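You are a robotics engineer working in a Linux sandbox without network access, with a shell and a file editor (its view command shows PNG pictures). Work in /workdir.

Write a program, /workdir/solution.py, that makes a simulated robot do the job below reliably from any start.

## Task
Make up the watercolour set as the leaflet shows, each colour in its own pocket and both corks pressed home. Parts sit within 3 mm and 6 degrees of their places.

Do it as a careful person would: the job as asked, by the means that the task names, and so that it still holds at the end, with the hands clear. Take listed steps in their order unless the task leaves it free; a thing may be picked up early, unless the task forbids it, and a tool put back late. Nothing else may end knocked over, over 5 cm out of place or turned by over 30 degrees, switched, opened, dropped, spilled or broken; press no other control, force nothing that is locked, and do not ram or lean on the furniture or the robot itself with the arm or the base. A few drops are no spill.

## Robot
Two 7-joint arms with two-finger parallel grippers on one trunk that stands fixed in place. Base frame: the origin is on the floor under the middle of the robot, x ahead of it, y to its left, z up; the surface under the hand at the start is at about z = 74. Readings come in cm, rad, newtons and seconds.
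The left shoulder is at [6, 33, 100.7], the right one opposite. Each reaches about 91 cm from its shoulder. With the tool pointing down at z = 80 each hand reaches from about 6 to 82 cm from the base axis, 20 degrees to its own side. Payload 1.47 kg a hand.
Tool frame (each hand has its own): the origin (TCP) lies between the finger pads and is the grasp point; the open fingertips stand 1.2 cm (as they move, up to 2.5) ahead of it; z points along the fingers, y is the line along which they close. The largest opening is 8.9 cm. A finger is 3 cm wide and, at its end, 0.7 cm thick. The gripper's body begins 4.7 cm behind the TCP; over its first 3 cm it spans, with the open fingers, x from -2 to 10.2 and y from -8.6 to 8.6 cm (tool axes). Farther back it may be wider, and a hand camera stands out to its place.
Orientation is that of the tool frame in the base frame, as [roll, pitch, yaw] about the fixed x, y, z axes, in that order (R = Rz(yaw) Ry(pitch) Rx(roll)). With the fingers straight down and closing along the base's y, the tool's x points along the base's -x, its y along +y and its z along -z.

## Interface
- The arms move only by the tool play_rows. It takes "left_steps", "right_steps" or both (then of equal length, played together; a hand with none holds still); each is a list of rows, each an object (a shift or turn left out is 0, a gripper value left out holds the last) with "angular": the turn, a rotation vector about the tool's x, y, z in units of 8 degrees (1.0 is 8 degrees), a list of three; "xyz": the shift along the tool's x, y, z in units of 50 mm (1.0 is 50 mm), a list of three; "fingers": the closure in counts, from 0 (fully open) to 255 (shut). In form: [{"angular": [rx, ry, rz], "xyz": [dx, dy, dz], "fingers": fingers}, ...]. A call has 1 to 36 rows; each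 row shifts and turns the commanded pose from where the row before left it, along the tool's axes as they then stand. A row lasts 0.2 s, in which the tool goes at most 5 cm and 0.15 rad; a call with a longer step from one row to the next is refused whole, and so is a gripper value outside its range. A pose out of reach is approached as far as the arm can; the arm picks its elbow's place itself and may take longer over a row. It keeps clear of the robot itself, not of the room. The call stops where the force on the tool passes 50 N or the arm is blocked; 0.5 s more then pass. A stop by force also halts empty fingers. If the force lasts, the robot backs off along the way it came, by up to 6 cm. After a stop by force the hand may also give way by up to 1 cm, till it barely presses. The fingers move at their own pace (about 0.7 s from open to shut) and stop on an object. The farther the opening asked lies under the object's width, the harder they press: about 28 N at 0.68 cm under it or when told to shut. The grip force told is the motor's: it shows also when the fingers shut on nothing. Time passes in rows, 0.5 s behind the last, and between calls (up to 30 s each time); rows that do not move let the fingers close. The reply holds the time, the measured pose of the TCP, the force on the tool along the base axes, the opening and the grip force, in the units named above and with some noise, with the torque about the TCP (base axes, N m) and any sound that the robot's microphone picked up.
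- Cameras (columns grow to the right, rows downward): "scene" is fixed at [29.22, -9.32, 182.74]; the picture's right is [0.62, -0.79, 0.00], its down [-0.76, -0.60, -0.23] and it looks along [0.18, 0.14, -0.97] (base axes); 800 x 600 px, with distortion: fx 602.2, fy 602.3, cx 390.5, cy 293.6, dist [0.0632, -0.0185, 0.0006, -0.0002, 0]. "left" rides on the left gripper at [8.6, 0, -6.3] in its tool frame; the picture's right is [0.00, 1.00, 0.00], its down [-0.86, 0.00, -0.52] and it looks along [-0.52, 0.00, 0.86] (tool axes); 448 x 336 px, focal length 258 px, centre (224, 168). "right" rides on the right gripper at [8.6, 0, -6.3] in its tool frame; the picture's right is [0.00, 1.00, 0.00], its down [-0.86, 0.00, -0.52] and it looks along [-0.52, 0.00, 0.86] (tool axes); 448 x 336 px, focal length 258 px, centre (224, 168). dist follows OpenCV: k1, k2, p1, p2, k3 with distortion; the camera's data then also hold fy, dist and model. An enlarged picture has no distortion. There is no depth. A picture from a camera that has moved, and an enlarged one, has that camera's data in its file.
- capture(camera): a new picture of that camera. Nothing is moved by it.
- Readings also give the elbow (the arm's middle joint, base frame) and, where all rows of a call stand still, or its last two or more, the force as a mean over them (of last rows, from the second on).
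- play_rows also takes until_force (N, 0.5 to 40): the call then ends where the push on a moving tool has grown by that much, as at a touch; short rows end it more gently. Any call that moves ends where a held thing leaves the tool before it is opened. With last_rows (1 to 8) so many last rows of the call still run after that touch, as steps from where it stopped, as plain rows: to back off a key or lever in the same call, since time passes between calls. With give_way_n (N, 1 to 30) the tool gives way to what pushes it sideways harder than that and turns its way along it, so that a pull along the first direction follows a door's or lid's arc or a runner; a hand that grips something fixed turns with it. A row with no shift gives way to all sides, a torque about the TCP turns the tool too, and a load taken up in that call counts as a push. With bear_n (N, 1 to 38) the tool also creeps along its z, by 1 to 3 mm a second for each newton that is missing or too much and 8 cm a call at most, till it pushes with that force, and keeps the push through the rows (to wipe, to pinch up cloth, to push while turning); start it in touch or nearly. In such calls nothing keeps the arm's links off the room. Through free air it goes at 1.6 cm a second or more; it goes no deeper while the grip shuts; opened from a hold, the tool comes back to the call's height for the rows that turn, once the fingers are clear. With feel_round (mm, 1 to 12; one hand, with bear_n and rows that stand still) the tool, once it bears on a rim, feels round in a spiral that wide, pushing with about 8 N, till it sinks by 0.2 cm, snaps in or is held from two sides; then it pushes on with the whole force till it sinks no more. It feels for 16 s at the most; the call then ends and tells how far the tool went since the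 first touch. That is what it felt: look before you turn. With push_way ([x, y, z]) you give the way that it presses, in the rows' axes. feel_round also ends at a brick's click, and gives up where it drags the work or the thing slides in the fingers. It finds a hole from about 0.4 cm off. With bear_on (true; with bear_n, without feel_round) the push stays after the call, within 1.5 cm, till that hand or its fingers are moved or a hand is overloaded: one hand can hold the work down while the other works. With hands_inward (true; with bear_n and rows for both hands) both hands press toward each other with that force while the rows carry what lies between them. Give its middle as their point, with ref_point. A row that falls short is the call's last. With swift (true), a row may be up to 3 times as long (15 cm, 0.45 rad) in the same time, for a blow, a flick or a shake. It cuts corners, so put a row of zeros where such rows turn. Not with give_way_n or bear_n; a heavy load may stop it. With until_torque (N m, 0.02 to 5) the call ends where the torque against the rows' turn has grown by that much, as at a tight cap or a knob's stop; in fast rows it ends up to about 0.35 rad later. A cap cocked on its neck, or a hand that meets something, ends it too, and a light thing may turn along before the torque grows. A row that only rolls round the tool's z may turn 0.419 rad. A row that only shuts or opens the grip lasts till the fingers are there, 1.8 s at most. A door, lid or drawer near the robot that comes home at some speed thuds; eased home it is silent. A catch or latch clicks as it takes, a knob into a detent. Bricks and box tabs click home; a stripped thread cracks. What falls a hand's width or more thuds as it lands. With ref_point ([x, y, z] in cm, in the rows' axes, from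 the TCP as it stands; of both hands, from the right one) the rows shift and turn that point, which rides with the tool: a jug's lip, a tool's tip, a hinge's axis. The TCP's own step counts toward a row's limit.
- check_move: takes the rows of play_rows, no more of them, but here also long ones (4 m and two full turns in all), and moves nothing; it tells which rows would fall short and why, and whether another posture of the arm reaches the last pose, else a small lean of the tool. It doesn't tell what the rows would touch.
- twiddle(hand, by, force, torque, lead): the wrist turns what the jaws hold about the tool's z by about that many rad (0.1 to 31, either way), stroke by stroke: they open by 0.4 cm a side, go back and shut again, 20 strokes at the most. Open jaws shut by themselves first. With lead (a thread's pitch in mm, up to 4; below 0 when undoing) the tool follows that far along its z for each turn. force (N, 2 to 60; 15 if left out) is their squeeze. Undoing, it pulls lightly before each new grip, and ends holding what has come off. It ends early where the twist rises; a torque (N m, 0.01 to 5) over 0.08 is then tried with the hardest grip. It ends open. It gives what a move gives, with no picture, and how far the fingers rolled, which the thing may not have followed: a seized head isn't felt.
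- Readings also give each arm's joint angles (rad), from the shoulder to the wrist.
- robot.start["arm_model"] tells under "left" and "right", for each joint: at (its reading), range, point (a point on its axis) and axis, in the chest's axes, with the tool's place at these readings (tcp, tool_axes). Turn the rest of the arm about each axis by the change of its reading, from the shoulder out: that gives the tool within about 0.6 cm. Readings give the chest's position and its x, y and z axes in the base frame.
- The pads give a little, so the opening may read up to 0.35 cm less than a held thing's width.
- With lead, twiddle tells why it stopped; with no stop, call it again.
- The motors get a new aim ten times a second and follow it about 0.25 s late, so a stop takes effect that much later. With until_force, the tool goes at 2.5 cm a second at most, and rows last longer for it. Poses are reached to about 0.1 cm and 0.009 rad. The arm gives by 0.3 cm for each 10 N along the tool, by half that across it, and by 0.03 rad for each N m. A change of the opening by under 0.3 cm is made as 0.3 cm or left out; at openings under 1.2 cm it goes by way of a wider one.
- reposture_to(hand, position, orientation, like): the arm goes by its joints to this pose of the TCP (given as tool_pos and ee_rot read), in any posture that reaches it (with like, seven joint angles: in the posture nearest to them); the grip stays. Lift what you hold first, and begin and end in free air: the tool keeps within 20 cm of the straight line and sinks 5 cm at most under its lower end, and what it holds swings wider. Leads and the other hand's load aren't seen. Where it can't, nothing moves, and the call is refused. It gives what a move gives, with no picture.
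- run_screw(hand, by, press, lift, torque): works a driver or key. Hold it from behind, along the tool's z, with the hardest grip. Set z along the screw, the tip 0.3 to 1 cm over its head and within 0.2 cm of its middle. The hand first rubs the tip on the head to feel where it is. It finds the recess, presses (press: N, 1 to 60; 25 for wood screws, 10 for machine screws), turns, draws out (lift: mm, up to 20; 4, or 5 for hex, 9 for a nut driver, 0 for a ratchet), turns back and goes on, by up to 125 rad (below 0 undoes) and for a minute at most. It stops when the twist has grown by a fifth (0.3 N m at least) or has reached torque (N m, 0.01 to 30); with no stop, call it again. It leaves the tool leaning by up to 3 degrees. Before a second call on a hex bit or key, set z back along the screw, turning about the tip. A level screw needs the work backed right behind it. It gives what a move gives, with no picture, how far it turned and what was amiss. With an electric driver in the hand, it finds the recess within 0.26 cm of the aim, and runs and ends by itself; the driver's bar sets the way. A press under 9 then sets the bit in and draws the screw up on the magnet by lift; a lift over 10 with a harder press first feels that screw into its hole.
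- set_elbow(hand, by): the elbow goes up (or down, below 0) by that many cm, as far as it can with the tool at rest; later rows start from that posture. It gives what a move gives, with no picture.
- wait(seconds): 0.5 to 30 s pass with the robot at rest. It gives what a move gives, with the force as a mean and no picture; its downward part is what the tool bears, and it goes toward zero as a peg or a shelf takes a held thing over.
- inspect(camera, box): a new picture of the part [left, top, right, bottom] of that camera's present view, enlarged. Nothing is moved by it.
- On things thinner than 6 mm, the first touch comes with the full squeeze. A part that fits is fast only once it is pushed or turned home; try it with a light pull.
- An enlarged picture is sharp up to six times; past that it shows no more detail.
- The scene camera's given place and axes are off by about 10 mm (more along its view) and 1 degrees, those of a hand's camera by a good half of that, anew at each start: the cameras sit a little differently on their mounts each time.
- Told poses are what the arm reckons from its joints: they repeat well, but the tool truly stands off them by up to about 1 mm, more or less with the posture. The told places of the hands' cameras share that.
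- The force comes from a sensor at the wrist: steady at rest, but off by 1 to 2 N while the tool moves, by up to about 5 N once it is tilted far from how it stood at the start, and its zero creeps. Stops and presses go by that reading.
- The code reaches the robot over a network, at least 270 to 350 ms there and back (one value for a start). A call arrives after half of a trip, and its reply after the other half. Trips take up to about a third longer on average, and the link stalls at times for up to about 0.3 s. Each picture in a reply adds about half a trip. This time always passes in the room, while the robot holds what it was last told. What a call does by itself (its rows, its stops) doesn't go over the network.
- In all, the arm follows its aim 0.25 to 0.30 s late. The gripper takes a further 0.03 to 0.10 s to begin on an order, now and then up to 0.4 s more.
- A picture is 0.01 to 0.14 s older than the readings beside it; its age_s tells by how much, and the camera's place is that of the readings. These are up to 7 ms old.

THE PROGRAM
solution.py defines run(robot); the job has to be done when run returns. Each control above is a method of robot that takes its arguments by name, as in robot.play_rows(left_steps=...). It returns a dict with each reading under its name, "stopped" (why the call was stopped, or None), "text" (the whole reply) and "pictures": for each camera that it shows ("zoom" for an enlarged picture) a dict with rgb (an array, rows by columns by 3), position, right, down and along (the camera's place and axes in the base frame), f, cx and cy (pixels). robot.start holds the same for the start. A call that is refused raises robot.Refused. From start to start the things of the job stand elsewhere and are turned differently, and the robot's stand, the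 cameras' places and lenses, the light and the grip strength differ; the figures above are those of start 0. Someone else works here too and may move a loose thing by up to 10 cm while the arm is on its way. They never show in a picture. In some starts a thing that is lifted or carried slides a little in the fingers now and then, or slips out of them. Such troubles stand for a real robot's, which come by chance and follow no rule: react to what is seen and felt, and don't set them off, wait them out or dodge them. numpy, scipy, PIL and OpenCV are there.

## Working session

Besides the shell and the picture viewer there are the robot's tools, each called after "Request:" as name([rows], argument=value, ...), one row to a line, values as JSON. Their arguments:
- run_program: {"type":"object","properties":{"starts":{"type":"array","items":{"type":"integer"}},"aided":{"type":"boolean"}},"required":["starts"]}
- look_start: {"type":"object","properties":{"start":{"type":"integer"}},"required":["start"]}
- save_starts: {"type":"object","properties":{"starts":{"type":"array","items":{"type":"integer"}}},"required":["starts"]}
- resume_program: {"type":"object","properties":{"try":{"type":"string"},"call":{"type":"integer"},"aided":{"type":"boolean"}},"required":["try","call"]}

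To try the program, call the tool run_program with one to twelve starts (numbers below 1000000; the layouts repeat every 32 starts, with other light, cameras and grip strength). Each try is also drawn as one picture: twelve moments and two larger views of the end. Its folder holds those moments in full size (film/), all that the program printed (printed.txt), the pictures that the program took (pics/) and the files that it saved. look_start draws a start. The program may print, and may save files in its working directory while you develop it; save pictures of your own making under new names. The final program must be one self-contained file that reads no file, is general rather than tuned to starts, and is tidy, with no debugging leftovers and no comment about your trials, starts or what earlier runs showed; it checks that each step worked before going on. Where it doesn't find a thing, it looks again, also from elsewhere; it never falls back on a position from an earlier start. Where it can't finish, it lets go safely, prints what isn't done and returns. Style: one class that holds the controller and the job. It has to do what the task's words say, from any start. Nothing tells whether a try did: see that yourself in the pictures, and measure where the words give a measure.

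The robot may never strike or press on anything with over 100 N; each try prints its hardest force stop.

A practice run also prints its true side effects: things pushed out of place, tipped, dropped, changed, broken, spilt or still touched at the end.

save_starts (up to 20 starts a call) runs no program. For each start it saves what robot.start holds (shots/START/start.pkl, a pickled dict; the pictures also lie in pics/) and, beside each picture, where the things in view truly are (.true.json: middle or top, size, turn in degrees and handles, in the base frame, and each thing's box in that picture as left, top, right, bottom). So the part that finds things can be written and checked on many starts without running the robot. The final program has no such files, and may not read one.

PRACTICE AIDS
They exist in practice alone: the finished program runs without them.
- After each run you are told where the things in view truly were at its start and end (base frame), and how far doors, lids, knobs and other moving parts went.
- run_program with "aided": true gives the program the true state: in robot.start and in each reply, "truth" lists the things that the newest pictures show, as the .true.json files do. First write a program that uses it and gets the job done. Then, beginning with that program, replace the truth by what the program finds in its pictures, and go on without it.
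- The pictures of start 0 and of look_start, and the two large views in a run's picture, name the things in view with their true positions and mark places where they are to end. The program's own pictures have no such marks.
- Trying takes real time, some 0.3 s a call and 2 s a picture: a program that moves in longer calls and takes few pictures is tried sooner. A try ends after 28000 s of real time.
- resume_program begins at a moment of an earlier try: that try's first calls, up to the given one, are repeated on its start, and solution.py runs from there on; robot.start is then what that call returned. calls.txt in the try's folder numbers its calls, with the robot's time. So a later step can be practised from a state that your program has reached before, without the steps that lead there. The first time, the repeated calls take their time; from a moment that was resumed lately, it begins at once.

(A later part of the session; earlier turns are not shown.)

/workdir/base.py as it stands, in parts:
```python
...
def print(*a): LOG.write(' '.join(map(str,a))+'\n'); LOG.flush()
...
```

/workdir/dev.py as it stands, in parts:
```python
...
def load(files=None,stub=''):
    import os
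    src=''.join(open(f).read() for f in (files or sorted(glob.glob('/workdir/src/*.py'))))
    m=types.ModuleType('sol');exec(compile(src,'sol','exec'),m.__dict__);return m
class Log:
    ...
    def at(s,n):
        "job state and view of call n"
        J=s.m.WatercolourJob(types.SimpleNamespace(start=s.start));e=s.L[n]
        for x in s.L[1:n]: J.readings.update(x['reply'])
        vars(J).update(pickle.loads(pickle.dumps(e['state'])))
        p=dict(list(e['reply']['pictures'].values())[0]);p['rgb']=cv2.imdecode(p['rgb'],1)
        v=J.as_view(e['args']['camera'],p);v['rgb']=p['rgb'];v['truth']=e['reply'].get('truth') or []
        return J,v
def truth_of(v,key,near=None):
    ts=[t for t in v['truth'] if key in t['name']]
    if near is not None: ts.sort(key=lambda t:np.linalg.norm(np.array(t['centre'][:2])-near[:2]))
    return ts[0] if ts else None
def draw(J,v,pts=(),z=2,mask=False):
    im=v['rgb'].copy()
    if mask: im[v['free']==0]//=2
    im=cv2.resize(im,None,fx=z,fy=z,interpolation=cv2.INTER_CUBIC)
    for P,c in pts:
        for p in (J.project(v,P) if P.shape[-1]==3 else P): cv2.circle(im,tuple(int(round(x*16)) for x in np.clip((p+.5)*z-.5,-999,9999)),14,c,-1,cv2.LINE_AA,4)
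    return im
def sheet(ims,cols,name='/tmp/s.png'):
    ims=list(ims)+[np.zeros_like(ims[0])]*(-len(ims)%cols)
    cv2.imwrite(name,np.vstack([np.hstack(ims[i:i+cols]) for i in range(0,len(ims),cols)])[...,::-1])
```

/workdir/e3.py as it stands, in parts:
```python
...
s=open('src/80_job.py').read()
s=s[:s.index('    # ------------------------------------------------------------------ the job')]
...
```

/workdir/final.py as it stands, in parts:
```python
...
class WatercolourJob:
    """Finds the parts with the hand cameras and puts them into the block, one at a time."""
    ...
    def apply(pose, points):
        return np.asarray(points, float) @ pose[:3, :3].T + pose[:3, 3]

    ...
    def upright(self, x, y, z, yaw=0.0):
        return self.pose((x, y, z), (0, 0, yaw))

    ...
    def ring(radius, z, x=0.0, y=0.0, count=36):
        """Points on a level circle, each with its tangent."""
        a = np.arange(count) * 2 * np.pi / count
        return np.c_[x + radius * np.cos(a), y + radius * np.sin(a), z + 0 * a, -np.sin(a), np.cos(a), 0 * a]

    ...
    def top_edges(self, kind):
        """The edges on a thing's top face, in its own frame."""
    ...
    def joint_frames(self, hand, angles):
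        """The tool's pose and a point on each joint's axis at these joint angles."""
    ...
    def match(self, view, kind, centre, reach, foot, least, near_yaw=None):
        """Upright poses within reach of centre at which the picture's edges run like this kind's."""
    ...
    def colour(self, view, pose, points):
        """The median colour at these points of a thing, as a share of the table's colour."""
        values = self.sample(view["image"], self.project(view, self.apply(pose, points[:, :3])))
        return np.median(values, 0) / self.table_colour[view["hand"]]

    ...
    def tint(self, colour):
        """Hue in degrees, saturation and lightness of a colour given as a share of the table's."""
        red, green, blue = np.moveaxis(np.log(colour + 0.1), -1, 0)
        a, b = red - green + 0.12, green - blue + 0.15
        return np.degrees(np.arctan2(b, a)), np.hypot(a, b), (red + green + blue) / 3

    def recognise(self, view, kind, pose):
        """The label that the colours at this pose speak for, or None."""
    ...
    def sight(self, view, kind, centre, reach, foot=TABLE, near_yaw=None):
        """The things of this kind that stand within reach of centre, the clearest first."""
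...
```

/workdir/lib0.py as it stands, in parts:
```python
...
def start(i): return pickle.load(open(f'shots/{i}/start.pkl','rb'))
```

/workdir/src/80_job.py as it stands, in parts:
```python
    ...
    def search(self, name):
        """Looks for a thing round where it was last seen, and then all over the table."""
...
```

Request:
run_program(starts=[4,5,8,18], aided=true)

```text
start 4: the program ran to its end; ended at 601 s after 289 calls; force stops 0; side effects: none; picture: runs/011_start4/film.png
truly, at the start (base frame, cm): beech paint block middle [64.4, -7.2, 76.1], turned -177.0 degrees; yellow paint pan middle [75.0, 22.5, 74.9], turned 88.0 degrees; orange paint pan middle [61.9, 21.5, 74.9], turned 95.0 degrees; red paint pan middle [71.2, 4.7, 74.9], turned 64.0 degrees; pink paint pan middle [78.9, 38.3, 74.9], turned 57.0 degrees; purple paint pan middle [43.9, 12.6, 74.9], turned 84.0 degrees; blue paint pan middle [43.3, -7.7, 74.9], turned 18.0 degrees; green paint pan middle [61.2, 31.7, 74.9], turned -150.0 degrees; black paint pan middle [55.7, 9.0, 74.9], turned -57.0 degrees; teal water jar middle [46.1, -34.8, 76.0], turned -37.0 degrees; grey water jar middle [74.4, -32.2, 76.0], turned -117.0 degrees; mixing dish middle [48.9, -52.1, 74.9], turned 120.0 degrees; wash brush middle [65.3, -25.3, 80.9], turned -106.0 degrees; cork stopper middle [54.6, -30.8, 75.0], turned 0.0 degrees; cork stopper middle [72.3, -40.7, 75.0], turned -92.0 degrees; drilled brush block middle [65.3, -25.3, 75.5], turned -106.0 degrees
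truly, at the end (base frame, cm): beech paint block middle [64.5, -7.2, 76.1], turned -177.0 degrees; yellow paint pan middle [76.2, -9.9, 76.7], turned 3.0 degrees; orange paint pan middle [72.2, -10.2, 76.7], turned -177.0 degrees; red paint pan middle [68.2, -10.4, 76.7], turned 3.0 degrees; pink paint pan middle [64.2, -10.6, 76.7], turned 3.0 degrees; purple paint pan middle [75.9, -3.2, 76.7], turned 3.0 degrees; blue paint pan middle [71.9, -3.4, 76.7], turned 3.0 degrees; green paint pan middle [67.9, -3.6, 76.7], turned -177.0 degrees; black paint pan middle [63.9, -3.8, 76.7], turned 3.0 degrees; teal water jar middle [59.1, -11.0, 77.8], turned -12.0 degrees; grey water jar middle [53.1, -11.4, 77.8], turned -93.0 degrees; mixing dish middle [57.9, -3.9, 76.7], turned -156.0 degrees; wash brush middle [51.9, -4.2, 82.1], turned -81.0 degrees; cork stopper middle [53.1, -11.4, 80.0], turned 22.0 degrees; cork stopper middle [59.1, -11.0, 80.0], turned -62.0 degrees; drilled brush block middle [65.3, -25.3, 75.5], turned -106.0 degrees

start 5: the program ran to its end; ended at 592 s after 289 calls; force stops 0; side effects: none; picture: runs/011_start5/film.png
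truly, at the start (base frame, cm): beech paint block middle [57.9, -7.5, 76.1], turned 87.0 degrees; yellow paint pan middle [44.5, -10.4, 74.9], turned -54.0 degrees; orange paint pan middle [37.6, 4.3, 74.9], turned -162.0 degrees; red paint pan middle [54.0, 13.0, 74.9], turned 46.0 degrees; pink paint pan middle [44.4, 1.1, 74.9], turned -78.0 degrees; purple paint pan middle [47.5, 29.9, 74.9], turned -75.0 degrees; blue paint pan middle [68.9, 26.9, 74.9], turned 110.0 degrees; green paint pan middle [44.1, 16.0, 74.9], turned 177.0 degrees; black paint pan middle [37.3, -6.7, 74.9], turned 104.0 degrees; teal water jar middle [49.4, -43.0, 76.0], turned -89.0 degrees; grey water jar middle [44.9, -56.7, 76.0], turned -67.0 degrees; mixing dish middle [44.2, -28.0, 74.9], turned -2.0 degrees; wash brush middle [61.4, -39.8, 80.9], turned -80.0 degrees; cork stopper middle [58.8, -31.6, 75.0], turned 142.0 degrees; cork stopper middle [37.5, -14.2, 75.0], turned 153.0 degrees; drilled brush block middle [61.4, -39.8, 75.5], turned -80.0 degrees
truly, at the end (base frame, cm): beech paint block middle [57.9, -7.5, 76.1], turned 87.0 degrees; yellow paint pan middle [53.9, -18.9, 76.7], turned -93.0 degrees; orange paint pan middle [54.1, -15.0, 76.7], turned 87.0 degrees; red paint pan middle [54.4, -10.9, 76.7], turned -93.0 degrees; pink paint pan middle [54.6, -7.0, 76.7], turned -93.0 degrees; purple paint pan middle [60.7, -19.3, 76.7], turned -93.0 degrees; blue paint pan middle [60.9, -15.3, 76.7], turned 86.0 degrees; green paint pan middle [61.2, -11.3, 76.7], turned 87.0 degrees; black paint pan middle [61.4, -7.3, 76.7], turned 87.0 degrees; teal water jar middle [54.7, -1.7, 77.8], turned -29.0 degrees; grey water jar middle [55.0, 4.3, 77.8], turned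 16.0 degrees; mixing dish middle [61.9, -1.4, 76.7], turned 35.0 degrees; wash brush middle [62.2, 4.6, 82.1], turned -42.0 degrees; cork stopper middle [54.7, -1.7, 80.0], turned -173.0 degrees; cork stopper middle [55.0, 4.3, 80.0], turned 158.0 degrees; drilled brush block middle [61.4, -39.8, 75.5], turned -80.0 degrees

start 8: the program ran to its end; ended at 692 s after 332 calls; force stops 0; side effects: none; picture: runs/011_start8/film.png
truly, at the start (base frame, cm): beech paint block middle [59.7, -1.7, 76.1], turned -178.0 degrees; yellow paint pan middle [43.3, 12.2, 74.9], turned 52.0 degrees; orange paint pan middle [45.3, 24.2, 74.9], turned -59.0 degrees; red paint pan middle [64.3, 13.2, 74.9], turned -25.0 degrees; pink paint pan middle [48.9, 55.1, 74.9], turned 73.0 degrees; purple paint pan middle [54.5, 26.1, 74.9], turned -138.0 degrees; blue paint pan middle [50.2, 15.4, 74.9], turned 85.0 degrees; green paint pan middle [59.5, 49.9, 74.9], turned -115.0 degrees; black paint pan middle [60.4, 26.9, 74.9], turned -87.0 degrees; teal water jar middle [57.5, -35.6, 76.0], turned -123.0 degrees; grey water jar middle [90.8, -11.6, 76.0], turned 26.0 degrees; mixing dish middle [53.9, -25.0, 74.9], turned -26.0 degrees; wash brush middle [66.8, -15.6, 80.9], turned -66.0 degrees; cork stopper middle [67.4, -29.3, 75.0], turned -114.0 degrees; cork stopper middle [43.1, -19.4, 75.0], turned -108.0 degrees; drilled brush block middle [66.8, -15.6, 75.5], turned -66.0 degrees
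truly, at the end (base frame, cm): beech paint block middle [59.7, -1.7, 76.1], turned -178.0 degrees; yellow paint pan middle [71.5, -4.6, 76.7], turned 2.0 degrees; orange paint pan middle [67.5, -4.8, 76.7], turned -178.0 degrees; red paint pan middle [63.4, -5.0, 76.7], turned 2.0 degrees; pink paint pan middle [59.5, -5.1, 76.7], turned 2.0 degrees; purple paint pan middle [71.2, 2.2, 76.7], turned -178.0 degrees; blue paint pan middle [67.2, 2.0, 76.7], turned -178.0 degrees; green paint pan middle [63.2, 1.8, 76.7], turned -178.0 degrees; black paint pan middle [59.2, 1.7, 76.7], turned 2.0 degrees; teal water jar middle [54.3, -5.5, 77.8], turned -91.0 degrees; grey water jar middle [90.8, -11.6, 76.0], turned 26.0 degrees; mixing dish middle [53.2, 1.7, 76.7], turned 16.0 degrees; wash brush middle [47.2, 1.4, 82.1], turned -43.0 degrees; cork stopper middle [54.3, -5.5, 80.0], turned -88.0 degrees; cork stopper middle [48.3, -5.8, 76.8], turned -97.0 degrees

start 18: the program ran to its end; ended at 82 s after 34 calls; force stops 0; side effects: none; picture: runs/011_start18/film.png
truly, at the start (base frame, cm): beech paint block middle [69.4, 6.6, 76.1], turned -90.0 degrees; yellow paint pan middle [56.0, 13.2, 74.9], turned 76.0 degrees; orange paint pan middle [48.8, 39.0, 74.9], turned 46.0 degrees; red paint pan middle [63.5, 29.5, 74.9], turned -101.0 degrees; pink paint pan middle [55.5, 25.0, 74.9], turned 78.0 degrees; purple paint pan middle [49.9, 2.7, 74.9], turned 52.0 degrees; blue paint pan middle [48.5, 15.8, 74.9], turned 88.0 degrees; green paint pan middle [74.0, 26.2, 74.9], turned -62.0 degrees; black paint pan middle [55.0, 38.2, 74.9], turned -168.0 degrees; teal water jar middle [54.5, -4.7, 76.0], turned 78.0 degrees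; grey water jar middle [62.1, -29.4, 76.0], turned -101.0 degrees; mixing dish middle [58.7, -15.9, 74.9], turned 138.0 degrees; wash brush middle [69.5, -20.4, 80.9], turned -92.0 degrees; cork stopper middle [88.2, -20.7, 75.0], turned 142.0 degrees; cork stopper middle [71.3, -27.6, 75.0], turned -88.0 degrees
truly, at the end (base frame, cm): beech paint block middle [69.4, 6.6, 76.1], turned -90.0 degrees; yellow paint pan middle [56.0, 13.2, 74.9], turned 76.0 degrees; orange paint pan middle [48.8, 39.0, 74.9], turned 46.0 degrees; red paint pan middle [63.5, 29.5, 74.9], turned -101.0 degrees; pink paint pan middle [55.5, 25.0, 74.9], turned 78.0 degrees; purple paint pan middle [49.9, 2.7, 74.9], turned 52.0 degrees; blue paint pan middle [48.5, 15.8, 74.9], turned 88.0 degrees; green paint pan middle [74.0, 26.2, 74.9], turned -62.0 degrees; black paint pan middle [55.0, 38.2, 74.9], turned -168.0 degrees; teal water jar middle [54.5, -4.7, 76.0], turned 78.0 degrees; grey water jar middle [62.1, -29.4, 76.0], turned -101.0 degrees; mixing dish middle [58.7, -15.9, 74.9], turned 138.0 degrees; wash brush middle [69.5, -20.4, 80.9], turned -92.0 degrees; cork stopper middle [88.2, -20.7, 75.0], turned 142.0 degrees; cork stopper middle [71.3, -27.6, 75.0], turned -88.0 degrees
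tation.from_matrix(goal[:3, :3]).as_euler("xyz").tolist())
              ^^^^^^^^^^^^^^^^^^^^^^^^^^^^^^^^^^^^^^^^^^^^^^^^^^^^^^^^^^^^^^^^^^^^^^^^
  File "solution.py", line 1243, in call
    try: r = super().call(control, **a)
             ~~~~~~~~~~~~^^^^^^^^^^^^^^
  File "solution.py", line 202, in call
    reply = getattr(self.robot, control)(**arguments)
           ~~~~~~~~~~~~^^
Refused: it found no way there; nothing moved
```

```bash
cd /workdir; cat > sm.sh <<'E'
#!/bin/bash
# short summary of runs
for r in "$@"; do echo "== $r"; grep -E "FAILED|LOST|STOP|REFUSED|NOT SEATED|False|search|put_aside|set_down|Error|None$| None T|NOTE" runs/$r/out.txt | grep -v "brush None" | cut -c1-${W:-200}; grep -E "lowered|pressed" runs/$r/out.txt | awk '{printf "%s ", $0}' | sed -E 's/\[[0-9]+ [0-9]+s\] +//g; s/lowered //g; s/ pan//g; s/\([^)]*\)//g; s/ 0.00 / /g; s/  +/ /g'; echo; done
E
chmod +x sm.sh; ./sm.sh 011_start4 011_start5 011_start8 011_start18; grep -E "lowered|pressed|seated" runs/011_start4/out.txt | cut -c1-120 | tail -22; head -30 runs/011_start18/out.txt | cut -c1-200; tail -8 runs/011_start18/calls.txt | cut -c1-200
```

```text
== 011_start4
[54 129s] set_down yellow pan <49.46 -21.58 74.00 y0.1 t0.0> T[49.4, -21.7, 74.9] y0.0 t0 z[74.0, 75.8]
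yellow -0.03 orange 0.02 red -0.09 pink -0.01 purple -0.09 blue -0.12 green -0.04 black -0.05 teal jar 0.54 teal jar 0.58 teal jar 0.13 0.67 teal jar -0.13 -0.01 grey jar -0.00 first cork 0.15 pressed first cork 0.16 second cork 0.13 pressed second cork 0.16 dish -0.01 brush 0.05 
== 011_start5
[49 118s]   holding LOST 2.79
[51 120s] pick yellow pan False 5.00 None
[53 122s] pick yellow pan False 5.00 None
[173 358s]   search black pan True
[173 358s] pick black pan False 5.00 None
yellow -0.13 orange -0.10 red 0.48 red 0.47 red 0.13 0.51 red -0.13 -0.11 pink -0.11 purple 0.05 blue -0.04 green -0.04 black -0.02 teal jar 0.47 teal jar -0.04 grey jar -0.03 first cork 0.14 pressed first cork 0.06 second cork 0.14 pressed second cork 0.07 dish -0.03 brush -0.30 
== 011_start8
[209 419s]   search teal jar True
[209 419s] pick teal jar False 8.89 None
[213 426s]   search teal jar True
[213 426s] pick teal jar False 8.89 None
[233 469s]   search grey jar True
[233 469s] pick grey jar False 8.89 None
[239 487s]   search grey jar True
[239 487s] pick grey jar False 8.89 None
[245 506s]   search grey jar True
[245 506s] pick grey jar False 8.89 None
[251 524s]   search grey jar True
[251 524s] pick grey jar False 8.89 None
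[257 542s]   search grey jar True
[257 542s] pick grey jar False 8.89 None
[263 559s]   search grey jar True
[263 559s] pick grey jar False 8.89 None
[301 630s]   NOT SEATED second cork
yellow 0.02 orange 0.56 orange 0.02 red 0.62 red 0.62 red 0.13 0.74 red -0.13 0.07 pink 0.10 purple 0.09 blue 0.66 blue 0.10 green 0.69 green 0.67 green 0.13 0.73 green -0.13 0.08 black 0.06 teal jar -0.02 first cork 0.11 pressed first cork 0.03 second cork -1.12 pressed second cork -2.08 dish -0.03 brush -0.08 
== 011_start18
[33 81s]     REFUSED reposture_to it found no way there; nothing moved

[145 325s]   seated? 0.01 1.00
[159 357s]   lowered green pan 0.00 -0.04 (0.20 -0.20 0.60)
[162 360s]   seated? 0.04 0.94
[173 382s]   lowered black pan 0.00 -0.05 (0.50 -0.10 1.00)
[176 385s]   seated? 0.05 0.80
[188 411s]   lowered teal jar 0.00 0.54 (-0.90 -1.20 -1.50)
[193 419s]   lowered teal jar 0.00 0.58 (-0.40 -1.30 -1.30)
[198 426s]   lowered teal jar 0.13 0.67 (-1.00 -1.30 -0.90)
[203 436s]   lowered teal jar -0.13 -0.01 (0.10 -1.20 -0.30)
[206 439s]   seated? 0.11 0.93
[217 462s]   lowered grey jar 0.00 -0.00 (0.30 -1.00 -0.80)
[220 465s]   seated? 0.03 0.86
[231 487s]   lowered first cork 0.00 0.15 (-0.60 -1.40 0.40)
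[236 498s]   pressed first cork 0.16 0.00 (-1.50 -2.60 2.10)
[239 501s]   seated? 0.01 1.00
[250 522s]   lowered second cork 0.00 0.13 (-0.40 -1.70 0.50)
[255 532s]   pressed second cork 0.16 0.00 (-0.30 -1.60 1.10)
[258 536s]   seated? 0.01 0.94
[269 561s]   lowered dish 0.00 -0.01 (-0.70 -1.00 0.00)
[272 564s]   seated? 0.03 0.98
[283 589s]   lowered brush 0.00 0.05 (-0.40 -1.50 0.70)
[286 592s]   seated? 0.08 0.85
[2 7s] get_ready left (-1.83 0.47 1.81 1.75 -0.45 1.52 0.03)
[4 15s] get_ready right (-1.83 0.47 1.82 1.75 -0.46 1.52 0.04)
[33 81s]     REFUSED reposture_to it found no way there; nothing moved
[33 81s] Traceback (most recent call last):
  File "solution.py", line 1289, in run
    try: job.run()
         ~~~~~~~^^
  File "solution.py", line 1201, in run
    self.survey()
    ~~~~~~~~~~~^^
  File "solution.py", line 1261, in f
    try: r = base(self, *a, **k)
             ~~~~^^^^^^^^^^^^^^^
  File "solution.py", line 704, in survey
    for view in self.survey_views(hand, turned):
                ~~~~~~~~~~~~~~~~~^^^^^^^^^^^^^^
  File "solution.py", line 667, in survey_views
    self.use(hand)
    ~~~~~~~~^^^^^^
  File "solution.py", line 329, in use
    self.get_ready(other)
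    ~~~~~~~~~~~~~~^^^^^^^
  File "solution.py", line 1261, in f
    try: r = base(self, *a, **k)
             ~~~~^^^^^^^^^^^^^^^
  File "solution.py", line 322, in get_ready
    self.take_posture(hand)
    ~~~~~~~~~~~~~~~~~^^^^^^
  File "solution.py", line 312, in take_posture
    self.call("reposture_to", hand=hand, position=goal[:3, 3].tolist(), like=like.tolist(),
26 66.6 s play_rows
27 66.9 s capture
28 69.9 s play_rows
29 70.2 s capture
30 73.3 s play_rows
31 73.7 s capture
32 79.2 s play_rows
33 81.1 s play_rows
```

```bash
cd /workdir && python3 t15.py 011_start4 011_start5 011_start8;  python3 t15.py 011_start8 | tail -5; sed -n 23,40p runs/011_start5/out.txt | cut -c1-250; grep -n -B6 -A3 "search black" runs/011_start5/out.txt | cut -c1-300; cat t11.py
```

```text
011_start4 63 yellow pan [0.04 0.03 0.01 3.19 0.21 1.88 0.96 0.87] 0
011_start4 266 dish [-0.13 -0.03  0.03 -0.11 -0.    1.68  0.88  0.95] 0
011_start5 132 purple pan [ 0.07 -0.01  0.08  3.48 -0.07  1.82  0.95  0.98] 0
011_start5 280 brush [-0.34  0.03 -0.31 -0.77 -0.    1.57  0.94  0.93] 0
011_start8 323 brush [-0.23 -0.02  0.02 -0.15  0.    1.62  0.91  0.94] 0
pan 24 mean [-0.02  0.01  0.05  0.26 -0.04  1.91  0.96  0.95] sd [0.05 0.03 0.03 0.95 0.22 0.06 0.05 0.03] min [1.77 0.83 0.87]
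jar 5 mean [-0.03  0.02  0.04  0.25  0.    1.78  0.94  0.93] sd [0.03 0.03 0.01 0.16 0.   0.06 0.03 0.02] min [1.69 0.88 0.91]
cork 6 mean [ 0.01 -0.01  0.04 -0.01  0.    1.75  0.91  0.97] sd [0.03 0.04 0.02 0.01 0.   0.06 0.03 0.02] min [1.63 0.9  0.93]
dish 3 mean [-0.07  0.02 -0.01  0.24  0.    1.71  0.9   0.89] sd [0.07 0.04 0.04 0.33 0.   0.03 0.02 0.04] min [1.68 0.88 0.84]
brush 3 mean [-0.22 -0.02 -0.08 -0.24 -0.    1.63  0.93  0.95] sd [0.09 0.04 0.16 0.4  0.   0.05 0.02 0.02] min [1.57 0.91 0.93]
pan 8 mean [-0.01  0.03  0.04 -0.01 -0.21  1.95  0.99  0.95] sd [0.05 0.03 0.03 0.15 0.23 0.02 0.02 0.01] min [1.91 0.95 0.94]
jar 1 mean [-0.04  0.04  0.05  0.15  0.    1.69  0.88  0.93] sd [0. 0. 0. 0. 0. 0. 0. 0.] min [1.69 0.88 0.93]
cork 2 mean [-0.01  0.03  0.04  0.    0.    1.69  0.91  0.95] sd [0.02 0.02 0.03 0.   0.   0.06 0.01 0.02] min [1.63 0.9  0.93]
dish 1 mean [-0.12  0.07 -0.07  0.68  0.    1.7   0.9   0.84] sd [0. 0. 0. 0. 0. 0. 0. 0.] min [1.7  0.9  0.84]
brush 1 mean [-0.23 -0.02  0.02 -0.15  0.    1.62  0.91  0.94] sd [0. 0. 0. 0. 0. 0. 0. 0.] min [1.62 0.91 0.94]
[44 102s] holder <61.41 -39.72 74.00 y9.9 t0.0> T[61.4, -39.8, 75.5] y-80.0 t0 z[74.0, 77.0]
[44 102s] survey
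[44 102s] plan yellow pan {cost:0.33 hand:left grasp:{turn:0.00 tilt:0.10 height:0.95 ahead:0.21 width:3.60} play:1.40 heading:-0.94 put_heading:-1.62 goal:None}
[46 112s]   observe (second cork <37.52 -14.23 74.00 y6.9 t0.0> T[37.5, -14.2, 75.0] y153.0 t0 z[74.0, 76.1]) (black pan <38.13 -7.15 74.00 y13.8 t0.0> T[37.3, -6.7, 74.9] y104.0 t0 z[74.0, 75.8]) (yellow pan <44.46 -10.36 74.00 y127.1 t0.0> T[44.5, 
[49 118s]   holding LOST 2.79
[51 120s] pick yellow pan False 5.00 None
[51 120s] plan yellow pan {cost:0.33 hand:left grasp:{turn:0.00 tilt:0.10 height:0.95 ahead:0.21 width:3.60} play:1.40 heading:-0.93 put_heading:-1.62 goal:None}
[53 122s]   observe (second cork <37.50 -14.20 74.00 y5.8 t0.0> T[37.5, -14.2, 75.0] y153.0 t0 z[74.0, 76.1]) (black pan <38.13 -7.08 74.00 y15.1 t0.0> T[37.3, -6.7, 74.9] y104.0 t0 z[74.0, 75.8]) (yellow pan <45.08 -18.83 74.00 y117.3 t0.0> T[45.2, 
[53 122s] pick yellow pan False 5.00 None
[53 122s] plan yellow pan {cost:0.33 hand:left grasp:{turn:0.00 tilt:0.10 height:0.95 ahead:0.21 width:3.60} play:1.40 heading:-1.09 put_heading:-1.62 goal:None}
[55 125s]   observe (yellow pan <45.14 -18.91 74.00 y117.6 t0.0> T[45.2, -18.9, 74.9] y-63.0 t0 z[74.0, 75.8])
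[59 133s] pick yellow pan True 3.59 (yellow pan <-0.32 0.00 3.50 y-180.0 t6.0>)
[61 135s]   locate_load True [-0.38  0.    3.6 ] (-0.99 0.01 0.10) <53.83 -18.70 79.04 y87.2 t0.2> T[53.8, -18.8, 80.1] y-93.0 t0 z[79.1, 81.0]
[62 135s]   locate_block True <57.81 -7.52 73.80 y86.8 t0.1> T[57.9, -7.5, 76.1] y87.0 t0 z[74.0, 78.2]
[64 143s]   lowered yellow pan 0.00 -0.13 (-0.40 0.40 0.90)
[67 146s]   locate_block True <57.79 -7.51 73.82 y86.8 t0.0> T[57.9, -7.5, 76.1] y87.0 t0 z[74.0, 78.2]
[67 146s]   seated? 0.07 0.84
[67 146s] insert yellow pan True T[53.9, -19.0, 76.7] y-93.0 t0 z[75.8, 77.6]
102-[166 339s]   seated? 0.07 0.98
103-[166 339s] insert green pan True T[61.1, -11.4, 76.7] y87.0 t0 z[75.8, 77.6]
104-[166 339s] plan black pan {cost:0.70 hand:left grasp:{turn:0.00 tilt:0.00 height:0.95 ahead:0.00 width:3.60} play:1.40 heading:0.26 put_heading:-1.62 goal:None}
105-[168 345s]   observe (second cork <37.49 -14.13 74.00 y6.4 t0.0> T[37.5, -14.2, 75.0] y153.0 t0 z[74.0, 76.1])
106-[171 355s]     get_ready left (-1.84 0.47 1.82 1.75 -0.46 1.52 0.04)
107-[173 358s]     observe (second cork <37.48 -14.17 74.00 y5.7 t0.0> T[37.5, -14.2, 75.0] y153.0 t0 z[74.0, 76.1]) (black pan <37.27 -6.68 74.00 y105.1 t0.0> T[37.3, -6.7, 74.9] y104.0 t0 z[74.0, 75.8])
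108:[173 358s]   search black pan True
109-[173 358s] pick black pan False 5.00 None
110-[173 358s] plan black pan {cost:0.74 hand:right grasp:{turn:0.00 tilt:0.00 height:0.95 ahead:0.00 width:3.60} play:1.40 heading:1.83 put_heading:1.52 goal:None}
111-[175 364s]   observe (second cork <37.47 -14.10 74.00 y3.2 t0.0> T[37.5, -14.2, 75.0] y153.0 t0 z[74.0, 76.1]) (black pan <37.30 -6.67 74.00 y104.5 t0.0> T[37.3, -6.7, 74.9] y104.0 t0 z[74.0, 75.8])
from dev import *
from scipy.spatial.transform import Rotation as R
import sys
G=Log(sys.argv[1]);a,b=int(sys.argv[2]),int(sys.argv[3])
for n in range(a,b):
    e=G.L[n];r=e['reply']
    if e['control'] in('capture','inspect'):
        J,v=G.at(n);h=v['hand'];c=J.command[h];t=v['tool']
        print(n,e['control'],c[:3,3],'dp',(t-c)[:3,3],'dr',R.from_matrix(t[:3,:3]@c[:3,:3].T).as_rotvec()*100,[(x['centre'],x['foot_top_z'],x['tilt']) for x in v['truth'] if sys.argv[4] in x['name']])
    else:
        h=e['args'].get('hand') or ('left' if 'left_steps' in e['args'] else 'right')
        print(n,e['control'],len(e['args'].get(h+'_steps',[])),{k:v for k,v in e['args'].items() if 'steps' not in k and k not in('push_way','like','orientation','position')},r['t'],r[h+'_tool_pos'],r[h+'_ee_rot'],r[h+'_contact_force'],r[h+'_opening'],r['stopped'] and r['stopped'][:200],[l for l in r['text'].split('\n') if ':' not in l[:45]and 'allow' not in l and 'stopped' not in l])
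```

```bash
cd /workdir && cat > t23.py <<'E'
from dev import *
import sys
G=Log(sys.argv[1])
for n in range(int(sys.argv[2]),int(sys.argv[3])+1):
    e=G.L[n];r=e['reply'];a=e['args'];h=a.get('hand') or ('left' if 'left_steps' in a else 'right' if 'right_steps' in a else a.get('camera'))
    if h+'_tool_pos' not in r: print(n,e['control']);continue
    print(n,e['control'],h,len(a.get(h+'_steps',[])),{k:v for k,v in a.items() if 'steps' not in k and k not in('hand','like','orientation')},np.array(r[h+'_tool_pos']),np.array(r[h+'_ee_rot']),'F',np.array(r[h+'_contact_force']),'op',r[h+'_opening'],'q',np.array(r[h+'_joint angles']),r.get('stopped') or '')
E
python3 t23.py 011_start18 22 33; python3 t23.py 011_start4 186 193
```

```text
22 play_rows right 19 {} [50.11  2.24 93.34] [ 3.14 -0.    1.66] F [ 0.2 -0.1  0. ] op 8.89 q [-0.3   0.81  1.35  1.65 -0.81  1.36 -0.48] 
23 capture
24 play_rows right 10 {} [48.33 -7.47 94.26] [-3.14 -0.53  0.87] F [0.8 3.7 0.3] op 8.89 q [-1.26  0.66  1.77  2.41 -0.91  0.52  0.24] 
25 capture
26 play_rows right 10 {} [57.61 -4.68 93.29] [-3.14  0.   -0.  ] F [0.3 0.4 0.2] op 8.89 q [-0.25  0.67  1.02  1.54 -0.58  1.27  0.85] 
27 capture
28 play_rows right 10 {} [48.38 -1.78 94.26] [-3.14 -0.53 -0.87] F [-0.3  0.6  1. ] op 8.89 q [ 0.09  0.37  0.87  1.82 -0.82  1.33  2.13] 
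29 capture
30 play_rows right 10 {} [ 50.14 -11.51  93.34] [-3.14  0.01 -1.66] F [0.2 0.3 0. ] op 8.89 q [-0.36  0.15  0.85  2.02 -0.13  1.02  2.21] 
31 capture
32 play_rows right 18 {} [ 50.06 -48.05 107.9 ] [-3.14  0.   -0.01] F [-0.1  0.5  0.1] op 8.89 q [-0.66 -0.04  0.32  1.77  0.02  1.42 -0.34] 
33 play_rows right 4 {} [ 44.94 -40.   109.93] [-3.14  0.    0.  ] F [0.1 0.4 0.2] op 8.89 q [-0.59 -0.29  0.35  1.94  0.1   1.48 -0.28] 
186 capture
187 play_rows right 2 {} [ 59.14 -11.    81.07] [-3.14 -0.    0.4 ] F [-0.2 -0.7 -1. ] op 3.77 q [-0.38  0.79  0.95  1.74 -0.75  1.01  0.46] 
188 play_rows right 20 {'until_force': 12} [ 59.14 -11.07  80.42] [-3.14 -0.    0.4 ] F [-0.9 -1.2 -1.5] op 3.77 q [-0.37  0.8   0.93  1.74 -0.75  1.    0.46] stopped in row 13 (right hand): the force on the tool changed by as much as was asked; the commanded pose now lies on the row's line, as far along as the tool got
189 play_rows right 3 {} [ 59.18 -11.04  83.24] [-3.14 -0.    0.4 ] F [-0.1 -0.5 -1.4] op 3.77 q [-0.38  0.76  0.96  1.73 -0.71  1.04  0.43] 
190 inspect
191 capture
192 play_rows right 3 {} [ 59.23 -11.1   81.05] [-3.14  0.01  0.39] F [ 0.3 -0.8 -1.5] op 3.77 q [-0.36  0.79  0.93  1.73 -0.73  1.01  0.45] 
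193 play_rows right 20 {'until_force': 12} [ 59.17 -11.04  80.47] [-3.14  0.01  0.4 ] F [-0.4 -1.3 -1.3] op 3.77 q [-0.35  0.8   0.92  1.73 -0.73  1.    0.45] stopped in row 12 (right hand): the force on the tool changed by as much as was asked; the commanded pose now lies on the row's line, as far along as the tool got
```

```bash
cd /workdir && cat > t24.py <<'E'
from dev import *
import sys,re
for run in sys.argv[1:]:
  G=Log(run);name=None
  for n,e in enumerate(G.L):
    if n==0: continue
    if e.get('state') and e['state']['held']: name=e['state']['held'][0]
    a=e['args']
    if a.get('until_force',0)>=10:
        h='left' if 'left_steps' in a else 'right';r=e['reply'];p0=np.array(G.L[n-1]['reply'][h+'_tool_pos']);p1=np.array(r[h+'_tool_pos']);k=int(re.search(r'row (\d+)',r['stopped']).group(1)) if r['stopped'] else -1
        step=np.linalg.norm(a[h+'_steps'][0]['xyz'])*5
        yaw=r[h+'_ee_rot'][2];d=p1-p0;c,s=np.cos(yaw),np.sin(yaw)
        print(n,name,a['until_force'],'cmd %.2f'%(k*step),'went %.2f'%-d[2],'diff %.2f'%(k*step+d[2]),'lat',np.array([c*d[0]+s*d[1],-s*d[0]+c*d[1]]),'dt %.1f'%(r['t']-G.L[n-1]['reply']['t']),np.array(r[h+'_moment']))
E
python3 t24.py 011_start8
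```

```text
58 yellow pan 12 cmd 2.18 went 1.10 diff 1.08 lat [0.02 0.01] dt 4.6 [ 0.04  0.   -0.02]
72 orange pan 12 cmd 1.38 went 0.56 diff 0.82 lat [-0.01 -0.01] dt 3.3 [0.04 0.01 0.01]
77 orange pan 12 cmd 2.07 went 1.10 diff 0.97 lat [0.02 0.04] dt 4.5 [0.07 0.06 0.01]
94 red pan 12 cmd 1.49 went 0.60 diff 0.89 lat [-0.01  0.03] dt 3.5 [-0.05 -0.02  0.  ]
99 red pan 12 cmd 1.49 went 0.60 diff 0.89 lat [0.03 0.03] dt 3.8 [-0.02 -0.02  0.01]
104 red pan 12 cmd 1.38 went 0.53 diff 0.85 lat [-0.04 -0.02] dt 3.3 [ 0.02 -0.01  0.01]
109 red pan 12 cmd 2.18 went 1.14 diff 1.04 lat [ 0.08 -0.06] dt 4.7 [0.04 0.04 0.01]
123 pink pan 12 cmd 2.18 went 1.13 diff 1.05 lat [0.08 0.05] dt 4.6 [ 0.03 -0.01  0.  ]
137 purple pan 12 cmd 2.30 went 1.19 diff 1.11 lat [-0.02  0.04] dt 4.8 [-0.04  0.   -0.01]
151 blue pan 12 cmd 1.49 went 0.58 diff 0.91 lat [ 0.01 -0.04] dt 3.5 [-0.01  0.04  0.01]
156 blue pan 12 cmd 2.18 went 1.16 diff 1.02 lat [ 0.03 -0.01] dt 4.6 [-0.02  0.04 -0.01]
170 green pan 12 cmd 1.50 went 0.58 diff 0.92 lat [-0.02  0.01] dt 3.3 [0.01 0.   0.  ]
175 green pan 12 cmd 1.38 went 0.61 diff 0.77 lat [-0.02  0.01] dt 3.3 [0.02 0.07 0.  ]
180 green pan 12 cmd 1.38 went 0.54 diff 0.84 lat [-0.01 -0.01] dt 3.3 [-0.03  0.08 -0.01]
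185 green pan 12 cmd 2.07 went 1.19 diff 0.88 lat [0.03 0.04] dt 4.6 [0. 0. 0.]
199 black pan 12 cmd 2.07 went 1.22 diff 0.85 lat [-0.01  0.03] dt 4.5 [-0.02  0.05  0.01]
224 teal jar 12 cmd 1.95 went 1.17 diff 0.78 lat [ 0.02 -0.04] dt 4.4 [ 0.01  0.06 -0.03]
274 first cork 12 cmd 2.17 went 1.13 diff 1.04 lat [0.07 0.04] dt 4.6 [ 0.06  0.05 -0.02]
279 first cork 35 cmd 2.57 went 0.57 diff 2.00 lat [0.08 0.07] dt 5.1 [-0.02  0.11 -0.02]
293 second cork 12 cmd -0.11 went 2.31 diff -2.42 lat [ 0.06 -0.02] dt 5.1 [ 0.    0.08 -0.03]
298 second cork 35 cmd -0.12 went 2.88 diff -3.00 lat [ 0.   -0.05] dt 5.6 [ 0.04  0.07 -0.03]
312 dish 12 cmd 2.07 went 1.26 diff 0.81 lat [-0.02  0.02] dt 4.5 [-0.01  0.08 -0.01]
326 brush 12 cmd 3.55 went 2.81 diff 0.74 lat [0.   0.04] dt 6.9 [-0.02  0.13 -0.01]
```

```bash
cd /workdir && cat > t25.py <<'E'
from dev import *
import os
m=load()
for run in sorted(os.listdir('runs')):
    if not os.path.exists(f'runs/{run}/log.pkl') or run<'009': continue
    G=Log(run,m);J=m.WatercolourJob(types.SimpleNamespace(start=G.start));R=dict(G.start)
    cases=[]
    for e in G.L[1:]:
        if e['control']=='reposture_to': cases.append((e['args']['hand'],np.array(R[e['args']['hand']+'_joint angles']),np.array(e['args']['like']),e['reply']['t']-R['t']))
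        R.update(e['reply'])
    if run=='011_start18': cases.append(('right',np.array(R['right_joint angles']),cases[1][2],-1))
    for h,a,b,dt in cases[2:] if run!='009_start0' else cases:
        P=np.array([J.joint_frames(h,q)[0][:3,3] for q in np.linspace(a,b,21)]);E=np.array([J.joint_frames(h,q)[1][3] for q in np.linspace(a,b,21)])
        print(run,h,a,'zmin %.1f dev %.1f dt %.1f'%(P[:,2].min(),np.linalg.norm(P-np.linspace(P[0],P[-1],21),axis=1).max(),dt),E[0],E[-1])
print(G.start['arm_model']['right']['range'])
E
python3 t25.py
```

```text
009_start0 left [ 0.99 -0.51 -0.88  1.92 -0.38  1.56 -2.96] zmin 100.3 dev 8.8 dt 4.6 [  3.2   44.66 127.93] [  7.75  46.01 127.4 ]
009_start0 right [ 1.46 -0.91 -0.98  1.87 -0.74  1.81 -2.63] zmin 103.0 dev 16.4 dt 4.8 [  7.93 -54.71 120.97] [  7.76 -46.03 127.4 ]
009_start0 right [-0.63 -0.29  0.38  1.94  0.11  1.48 -0.28] zmin 100.6 dev 8.3 dt 2.8 [  4.01 -29.2  130.14] [  7.76 -46.03 127.4 ]
009_start0 right [-0.93 -0.35  0.61  1.94  0.2   1.49 -0.36] zmin 101.5 dev 7.4 dt 2.6 [  4.81 -26.41 129.69] [  7.76 -46.03 127.4 ]
010_start1 right [-0.35 -0.28  0.15  1.95  0.04  1.47 -0.22] zmin 99.9 dev 9.0 dt 2.9 [  3.43 -31.23 130.32] [  7.76 -46.04 127.42]
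010_start1 left [-1.04 -0.38  0.69  1.93  0.24  1.5  -0.41] zmin 101.9 dev 7.1 dt 2.5 [  5.3   25.21 129.44] [  7.77  46.02 127.42]
010_start1 right [-1.05 -0.39  0.7   1.95  0.25  1.5  -0.41] zmin 101.8 dev 7.1 dt 2.6 [  5.24 -24.88 129.34] [  7.76 -46.04 127.42]
010_start17 right [-1.08 -0.39  0.72  1.94  0.26  1.5  -0.42] zmin 102.0 dev 7.0 dt 2.6 [  5.48 -24.76 129.31] [  7.76 -46.03 127.42]
010_start17 right [-2.25  0.46  2.32  1.93 -0.34  1.53  0.14] zmin 108.0 dev 0.4 dt 1.6 [  2.83 -43.13 128.52] [  7.76 -46.03 127.42]
010_start17 right [-0.96 -0.36  0.64  1.94  0.21  1.49 -0.37] zmin 101.7 dev 7.3 dt 2.3 [  4.97 -26.09 129.65] [  7.76 -46.03 127.42]
010_start2 right [-0.53 -0.29  0.29  1.95  0.09  1.47 -0.26] zmin 100.3 dev 8.6 dt 2.8 [  3.65 -29.9  130.19] [  7.77 -46.02 127.39]
010_start2 left [-1.06 -0.38  0.71  1.93  0.24  1.51 -0.4 ] zmin 102.0 dev 7.0 dt 2.5 [  5.44  25.09 129.37] [  7.77  46.02 127.39]
010_start3 right [-0.58 -0.29  0.34  1.94  0.09  1.48 -0.27] zmin 100.6 dev 8.4 dt 3.0 [  3.81 -29.44 130.18] [  7.77 -46.01 127.41]
010_start3 left [-2.29  0.44  2.34  1.93 -0.31  1.52  0.11] zmin 108.0 dev 0.6 dt 1.7 [  2.72  42.46 128.73] [  7.76  46.03 127.41]
011_start18 right [-0.59 -0.29  0.35  1.94  0.1   1.48 -0.28] zmin 100.5 dev 8.4 dt -1.0 [  3.89 -29.44 130.19] [  7.76 -46.02 127.41]
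011_start4 right [-0.89 -0.34  0.58  1.94  0.19  1.49 -0.35] zmin 101.4 dev 7.5 dt 2.6 [  4.67 -26.76 129.76] [  7.77 -46.03 127.4 ]
011_start4 right [-1.42 -0.56  0.92  1.93  0.44  1.57 -0.58] zmin 102.9 dev 6.0 dt 2.3 [  8.18 -19.55 127.15] [  7.77 -46.03 127.4 ]
011_start4 right [-1.41 -0.54  0.92  1.92  0.41  1.57 -0.56] zmin 103.0 dev 5.9 dt 2.2 [  8.13 -20.27 127.5 ] [  7.77 -46.03 127.4 ]
011_start4 right [-1.   -0.37  0.67  1.94  0.22  1.5  -0.39] zmin 101.8 dev 7.2 dt 2.4 [  5.15 -25.64 129.51] [  7.77 -46.03 127.4 ]
011_start5 right [-0.82 -0.33  0.53  1.94  0.17  1.48 -0.33] zmin 101.2 dev 7.8 dt 2.6 [  4.37 -27.41 129.89] [  7.75 -46.02 127.41]
011_start5 left [-0.73 -0.32  0.45  1.95  0.14  1.47 -0.31] zmin 100.8 dev 8.1 dt 2.7 [  4.1   28.2  130.02] [  7.76  46.02 127.41]
011_start5 right [-0.54 -0.29  0.3   1.95  0.09  1.47 -0.25] zmin 100.4 dev 8.6 dt 3.7 [  3.67 -29.77 130.2 ] [  7.75 -46.02 127.41]
011_start8 right [-0.7  -0.31  0.43  1.94  0.13  1.48 -0.3 ] zmin 100.8 dev 8.1 dt 2.7 [  4.1  -28.53 130.07] [  7.74 -46.   127.41]
011_start8 left [-0.92 -0.34  0.6   1.94  0.19  1.49 -0.36] zmin 101.5 dev 7.4 dt 2.4 [  4.82  26.61 129.74] [  7.77  46.04 127.41]
011_start8 right [-1.3  -0.49  0.86  1.93  0.36  1.55 -0.51] zmin 102.7 dev 6.3 dt 2.2 [  7.   -21.57 128.18] [  7.74 -46.   127.41]
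011_start8 left [-0.79 -0.31  0.51  1.93  0.15  1.48 -0.32] zmin 101.2 dev 7.8 dt 2.7 [  4.51  27.91 129.98] [  7.77  46.04 127.41]
011_start8 right [-1.   -0.37  0.67  1.94  0.23  1.5  -0.4 ] zmin 101.7 dev 7.2 dt 2.3 [  5.08 -25.49 129.5 ] [  7.74 -46.   127.41]
[[-3.05433, 3.05433], [-2.02458, 2.05949], [-3.05433, 3.05433], [-0.05236, 3.15905], [-3.05433, 3.05433], [-1.65806, 3.10669], [-3.05433, 3.05433]]
```

```bash
cd /workdir && grep -E "plan (grey|teal) jar|observe" runs/011_start8/out.txt | sed -n 9,18p | cut -c1-260; cat > t26.py <<'E'
from dev import *
m=load();ims=[]
G=Log('011_start8',m)
for n,name in ((207,'teal jar'),(211,'teal jar'),(229,'grey jar'),(233,'grey jar')):
    while G.L[n]['control']!='capture': n+=1
    J,v=G.at(n);t=truth_of(v,name.split()[0]);P=J.loose.get(name);
    if P is None: P=J.upright(*t['centre'][:2],74)
    print(n,t and t['centre'],P[:3,3],np.degrees(J.stance[v['hand']][3:]))
    for sc,pose in J.match(v,'jar',P[:2,3],3,74,.3):
        zones=[J.ring(1.58,4),J.ring(.7,4)]
        print('  ',sc,pose[:3,3],J.recognise(v,'jar',pose),[np.array(J.tint(J.colour(v,pose,z))) for z in zones])
    print([(s['label'],s['merit']) for s in J.sight(v,'jar',P[:2,3],9)])
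    ims.append(draw(J,v,[(J.apply(P,J.top_edges('jar')[:,:3]),(0,255,0))],1.4))
sheet(ims,2)
E
python3 t26.py
```

```text
[202 402s] plan teal jar {cost:0.70 hand:right grasp:{turn:None tilt:0.00 height:1.60 ahead:0.00 width:3.80} play:1.40 heading:-0.05 put_heading:0.52 goal:None}
[207 416s]   observe
[209 419s]     observe (holder <66.75 -15.66 74.00 y24.2 t0.0> T[66.8, -15.6, 75.5] y-66.0 t0 z[74.0, 77.0]) (teal jar <57.55 -35.59 74.00 y0.4 t0.0> T[57.5, -35.6, 76.0] y-123.0 t0 z[74.0, 78.0]) (first cork <67.35 -29.33 74.00 y3.9 t0.0> T[67.4, -29.3, 75.0]
[209 419s] plan teal jar {cost:0.00 hand:right grasp:{turn:None tilt:0.00 height:1.60 ahead:0.00 width:3.80} play:1.40 heading:-0.05 put_heading:0.52 goal:None}
[211 423s]   observe
[213 426s]     observe (teal jar <57.54 -35.59 74.00 y-0.0 t0.0> T[57.5, -35.6, 76.0] y-123.0 t0 z[74.0, 78.0]) (dish <53.87 -24.99 74.00 y-0.9 t0.0> T[53.9, -25.0, 74.9] y-26.0 t0 z[74.0, 75.9]) (first cork <67.35 -29.33 74.00 y3.0 t0.0> T[67.4, -29.3, 75.0] 
[213 426s] plan teal jar {cost:0.00 hand:right grasp:{turn:None tilt:0.00 height:1.60 ahead:0.00 width:3.80} play:1.40 heading:-0.05 put_heading:0.52 goal:None}
[215 431s]   observe (teal jar <57.56 -35.60 74.00 y0.5 t0.0> T[57.5, -35.6, 76.0] y-123.0 t0 z[74.0, 78.0])
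[227 453s] plan grey jar {cost:9.85 hand:right grasp:{turn:None tilt:0.84 height:1.20 ahead:0.00 width:3.80} play:1.40 heading:0.25 put_heading:0.87 goal:<43.50 11.50 74.00 y0.0 t0.0>}
[229 462s]   observe
207 [57.5, -35.6, 76.0] [ 57.54 -35.58  74.  ] [-2.89  0.  ]
   0.7971369028091431 [ 57.24 -35.58  74.  ] teal jar [array([-178.78,    0.47,   -0.26], dtype=float32), array([175.99,   0.81,  -1.33], dtype=float32)]
   0.40003734827041626 [ 60.24 -35.43  74.  ] grey jar [array([139.99,   0.06,  -0.4 ], dtype=float32), array([175.36,   0.54,  -0.68], dtype=float32)]
[]
211 [57.5, -35.6, 76.0] [ 57.55 -35.59  74.  ] [-2.89  0.  ]
   0.805875301361084 [ 57.25 -35.59  74.  ] teal jar [array([179.59,   0.43,  -0.18], dtype=float32), array([178.12,   0.82,  -1.25], dtype=float32)]
   0.41446974873542786 [ 60.25 -35.44  74.  ] None [array([118.  ,   0.07,  -0.34], dtype=float32), array([174.52,   0.55,  -0.59], dtype=float32)]
[]
229 [90.8, -11.6, 76.0] [ 90.74 -11.61  74.  ] [14.16 48.  ]
   0.9145395755767822 [ 90.74 -11.61  74.  ] grey jar [array([-106.77,    0.04,   -0.11], dtype=float32), array([51.18,  0.31, -1.68], dtype=float32)]
[]
233 [90.8, -11.6, 76.0] [ 90.8 -11.6  74. ] [65.72 66.  ]
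   0.8636640310287476 [ 90.65 -11.6   74.  ] grey jar [array([-114.71,    0.1 ,    0.23], dtype=float32), array([-82.66,   0.05,  -0.83], dtype=float32)]
[('grey jar', np.float64(0.5877713544501199))]
```

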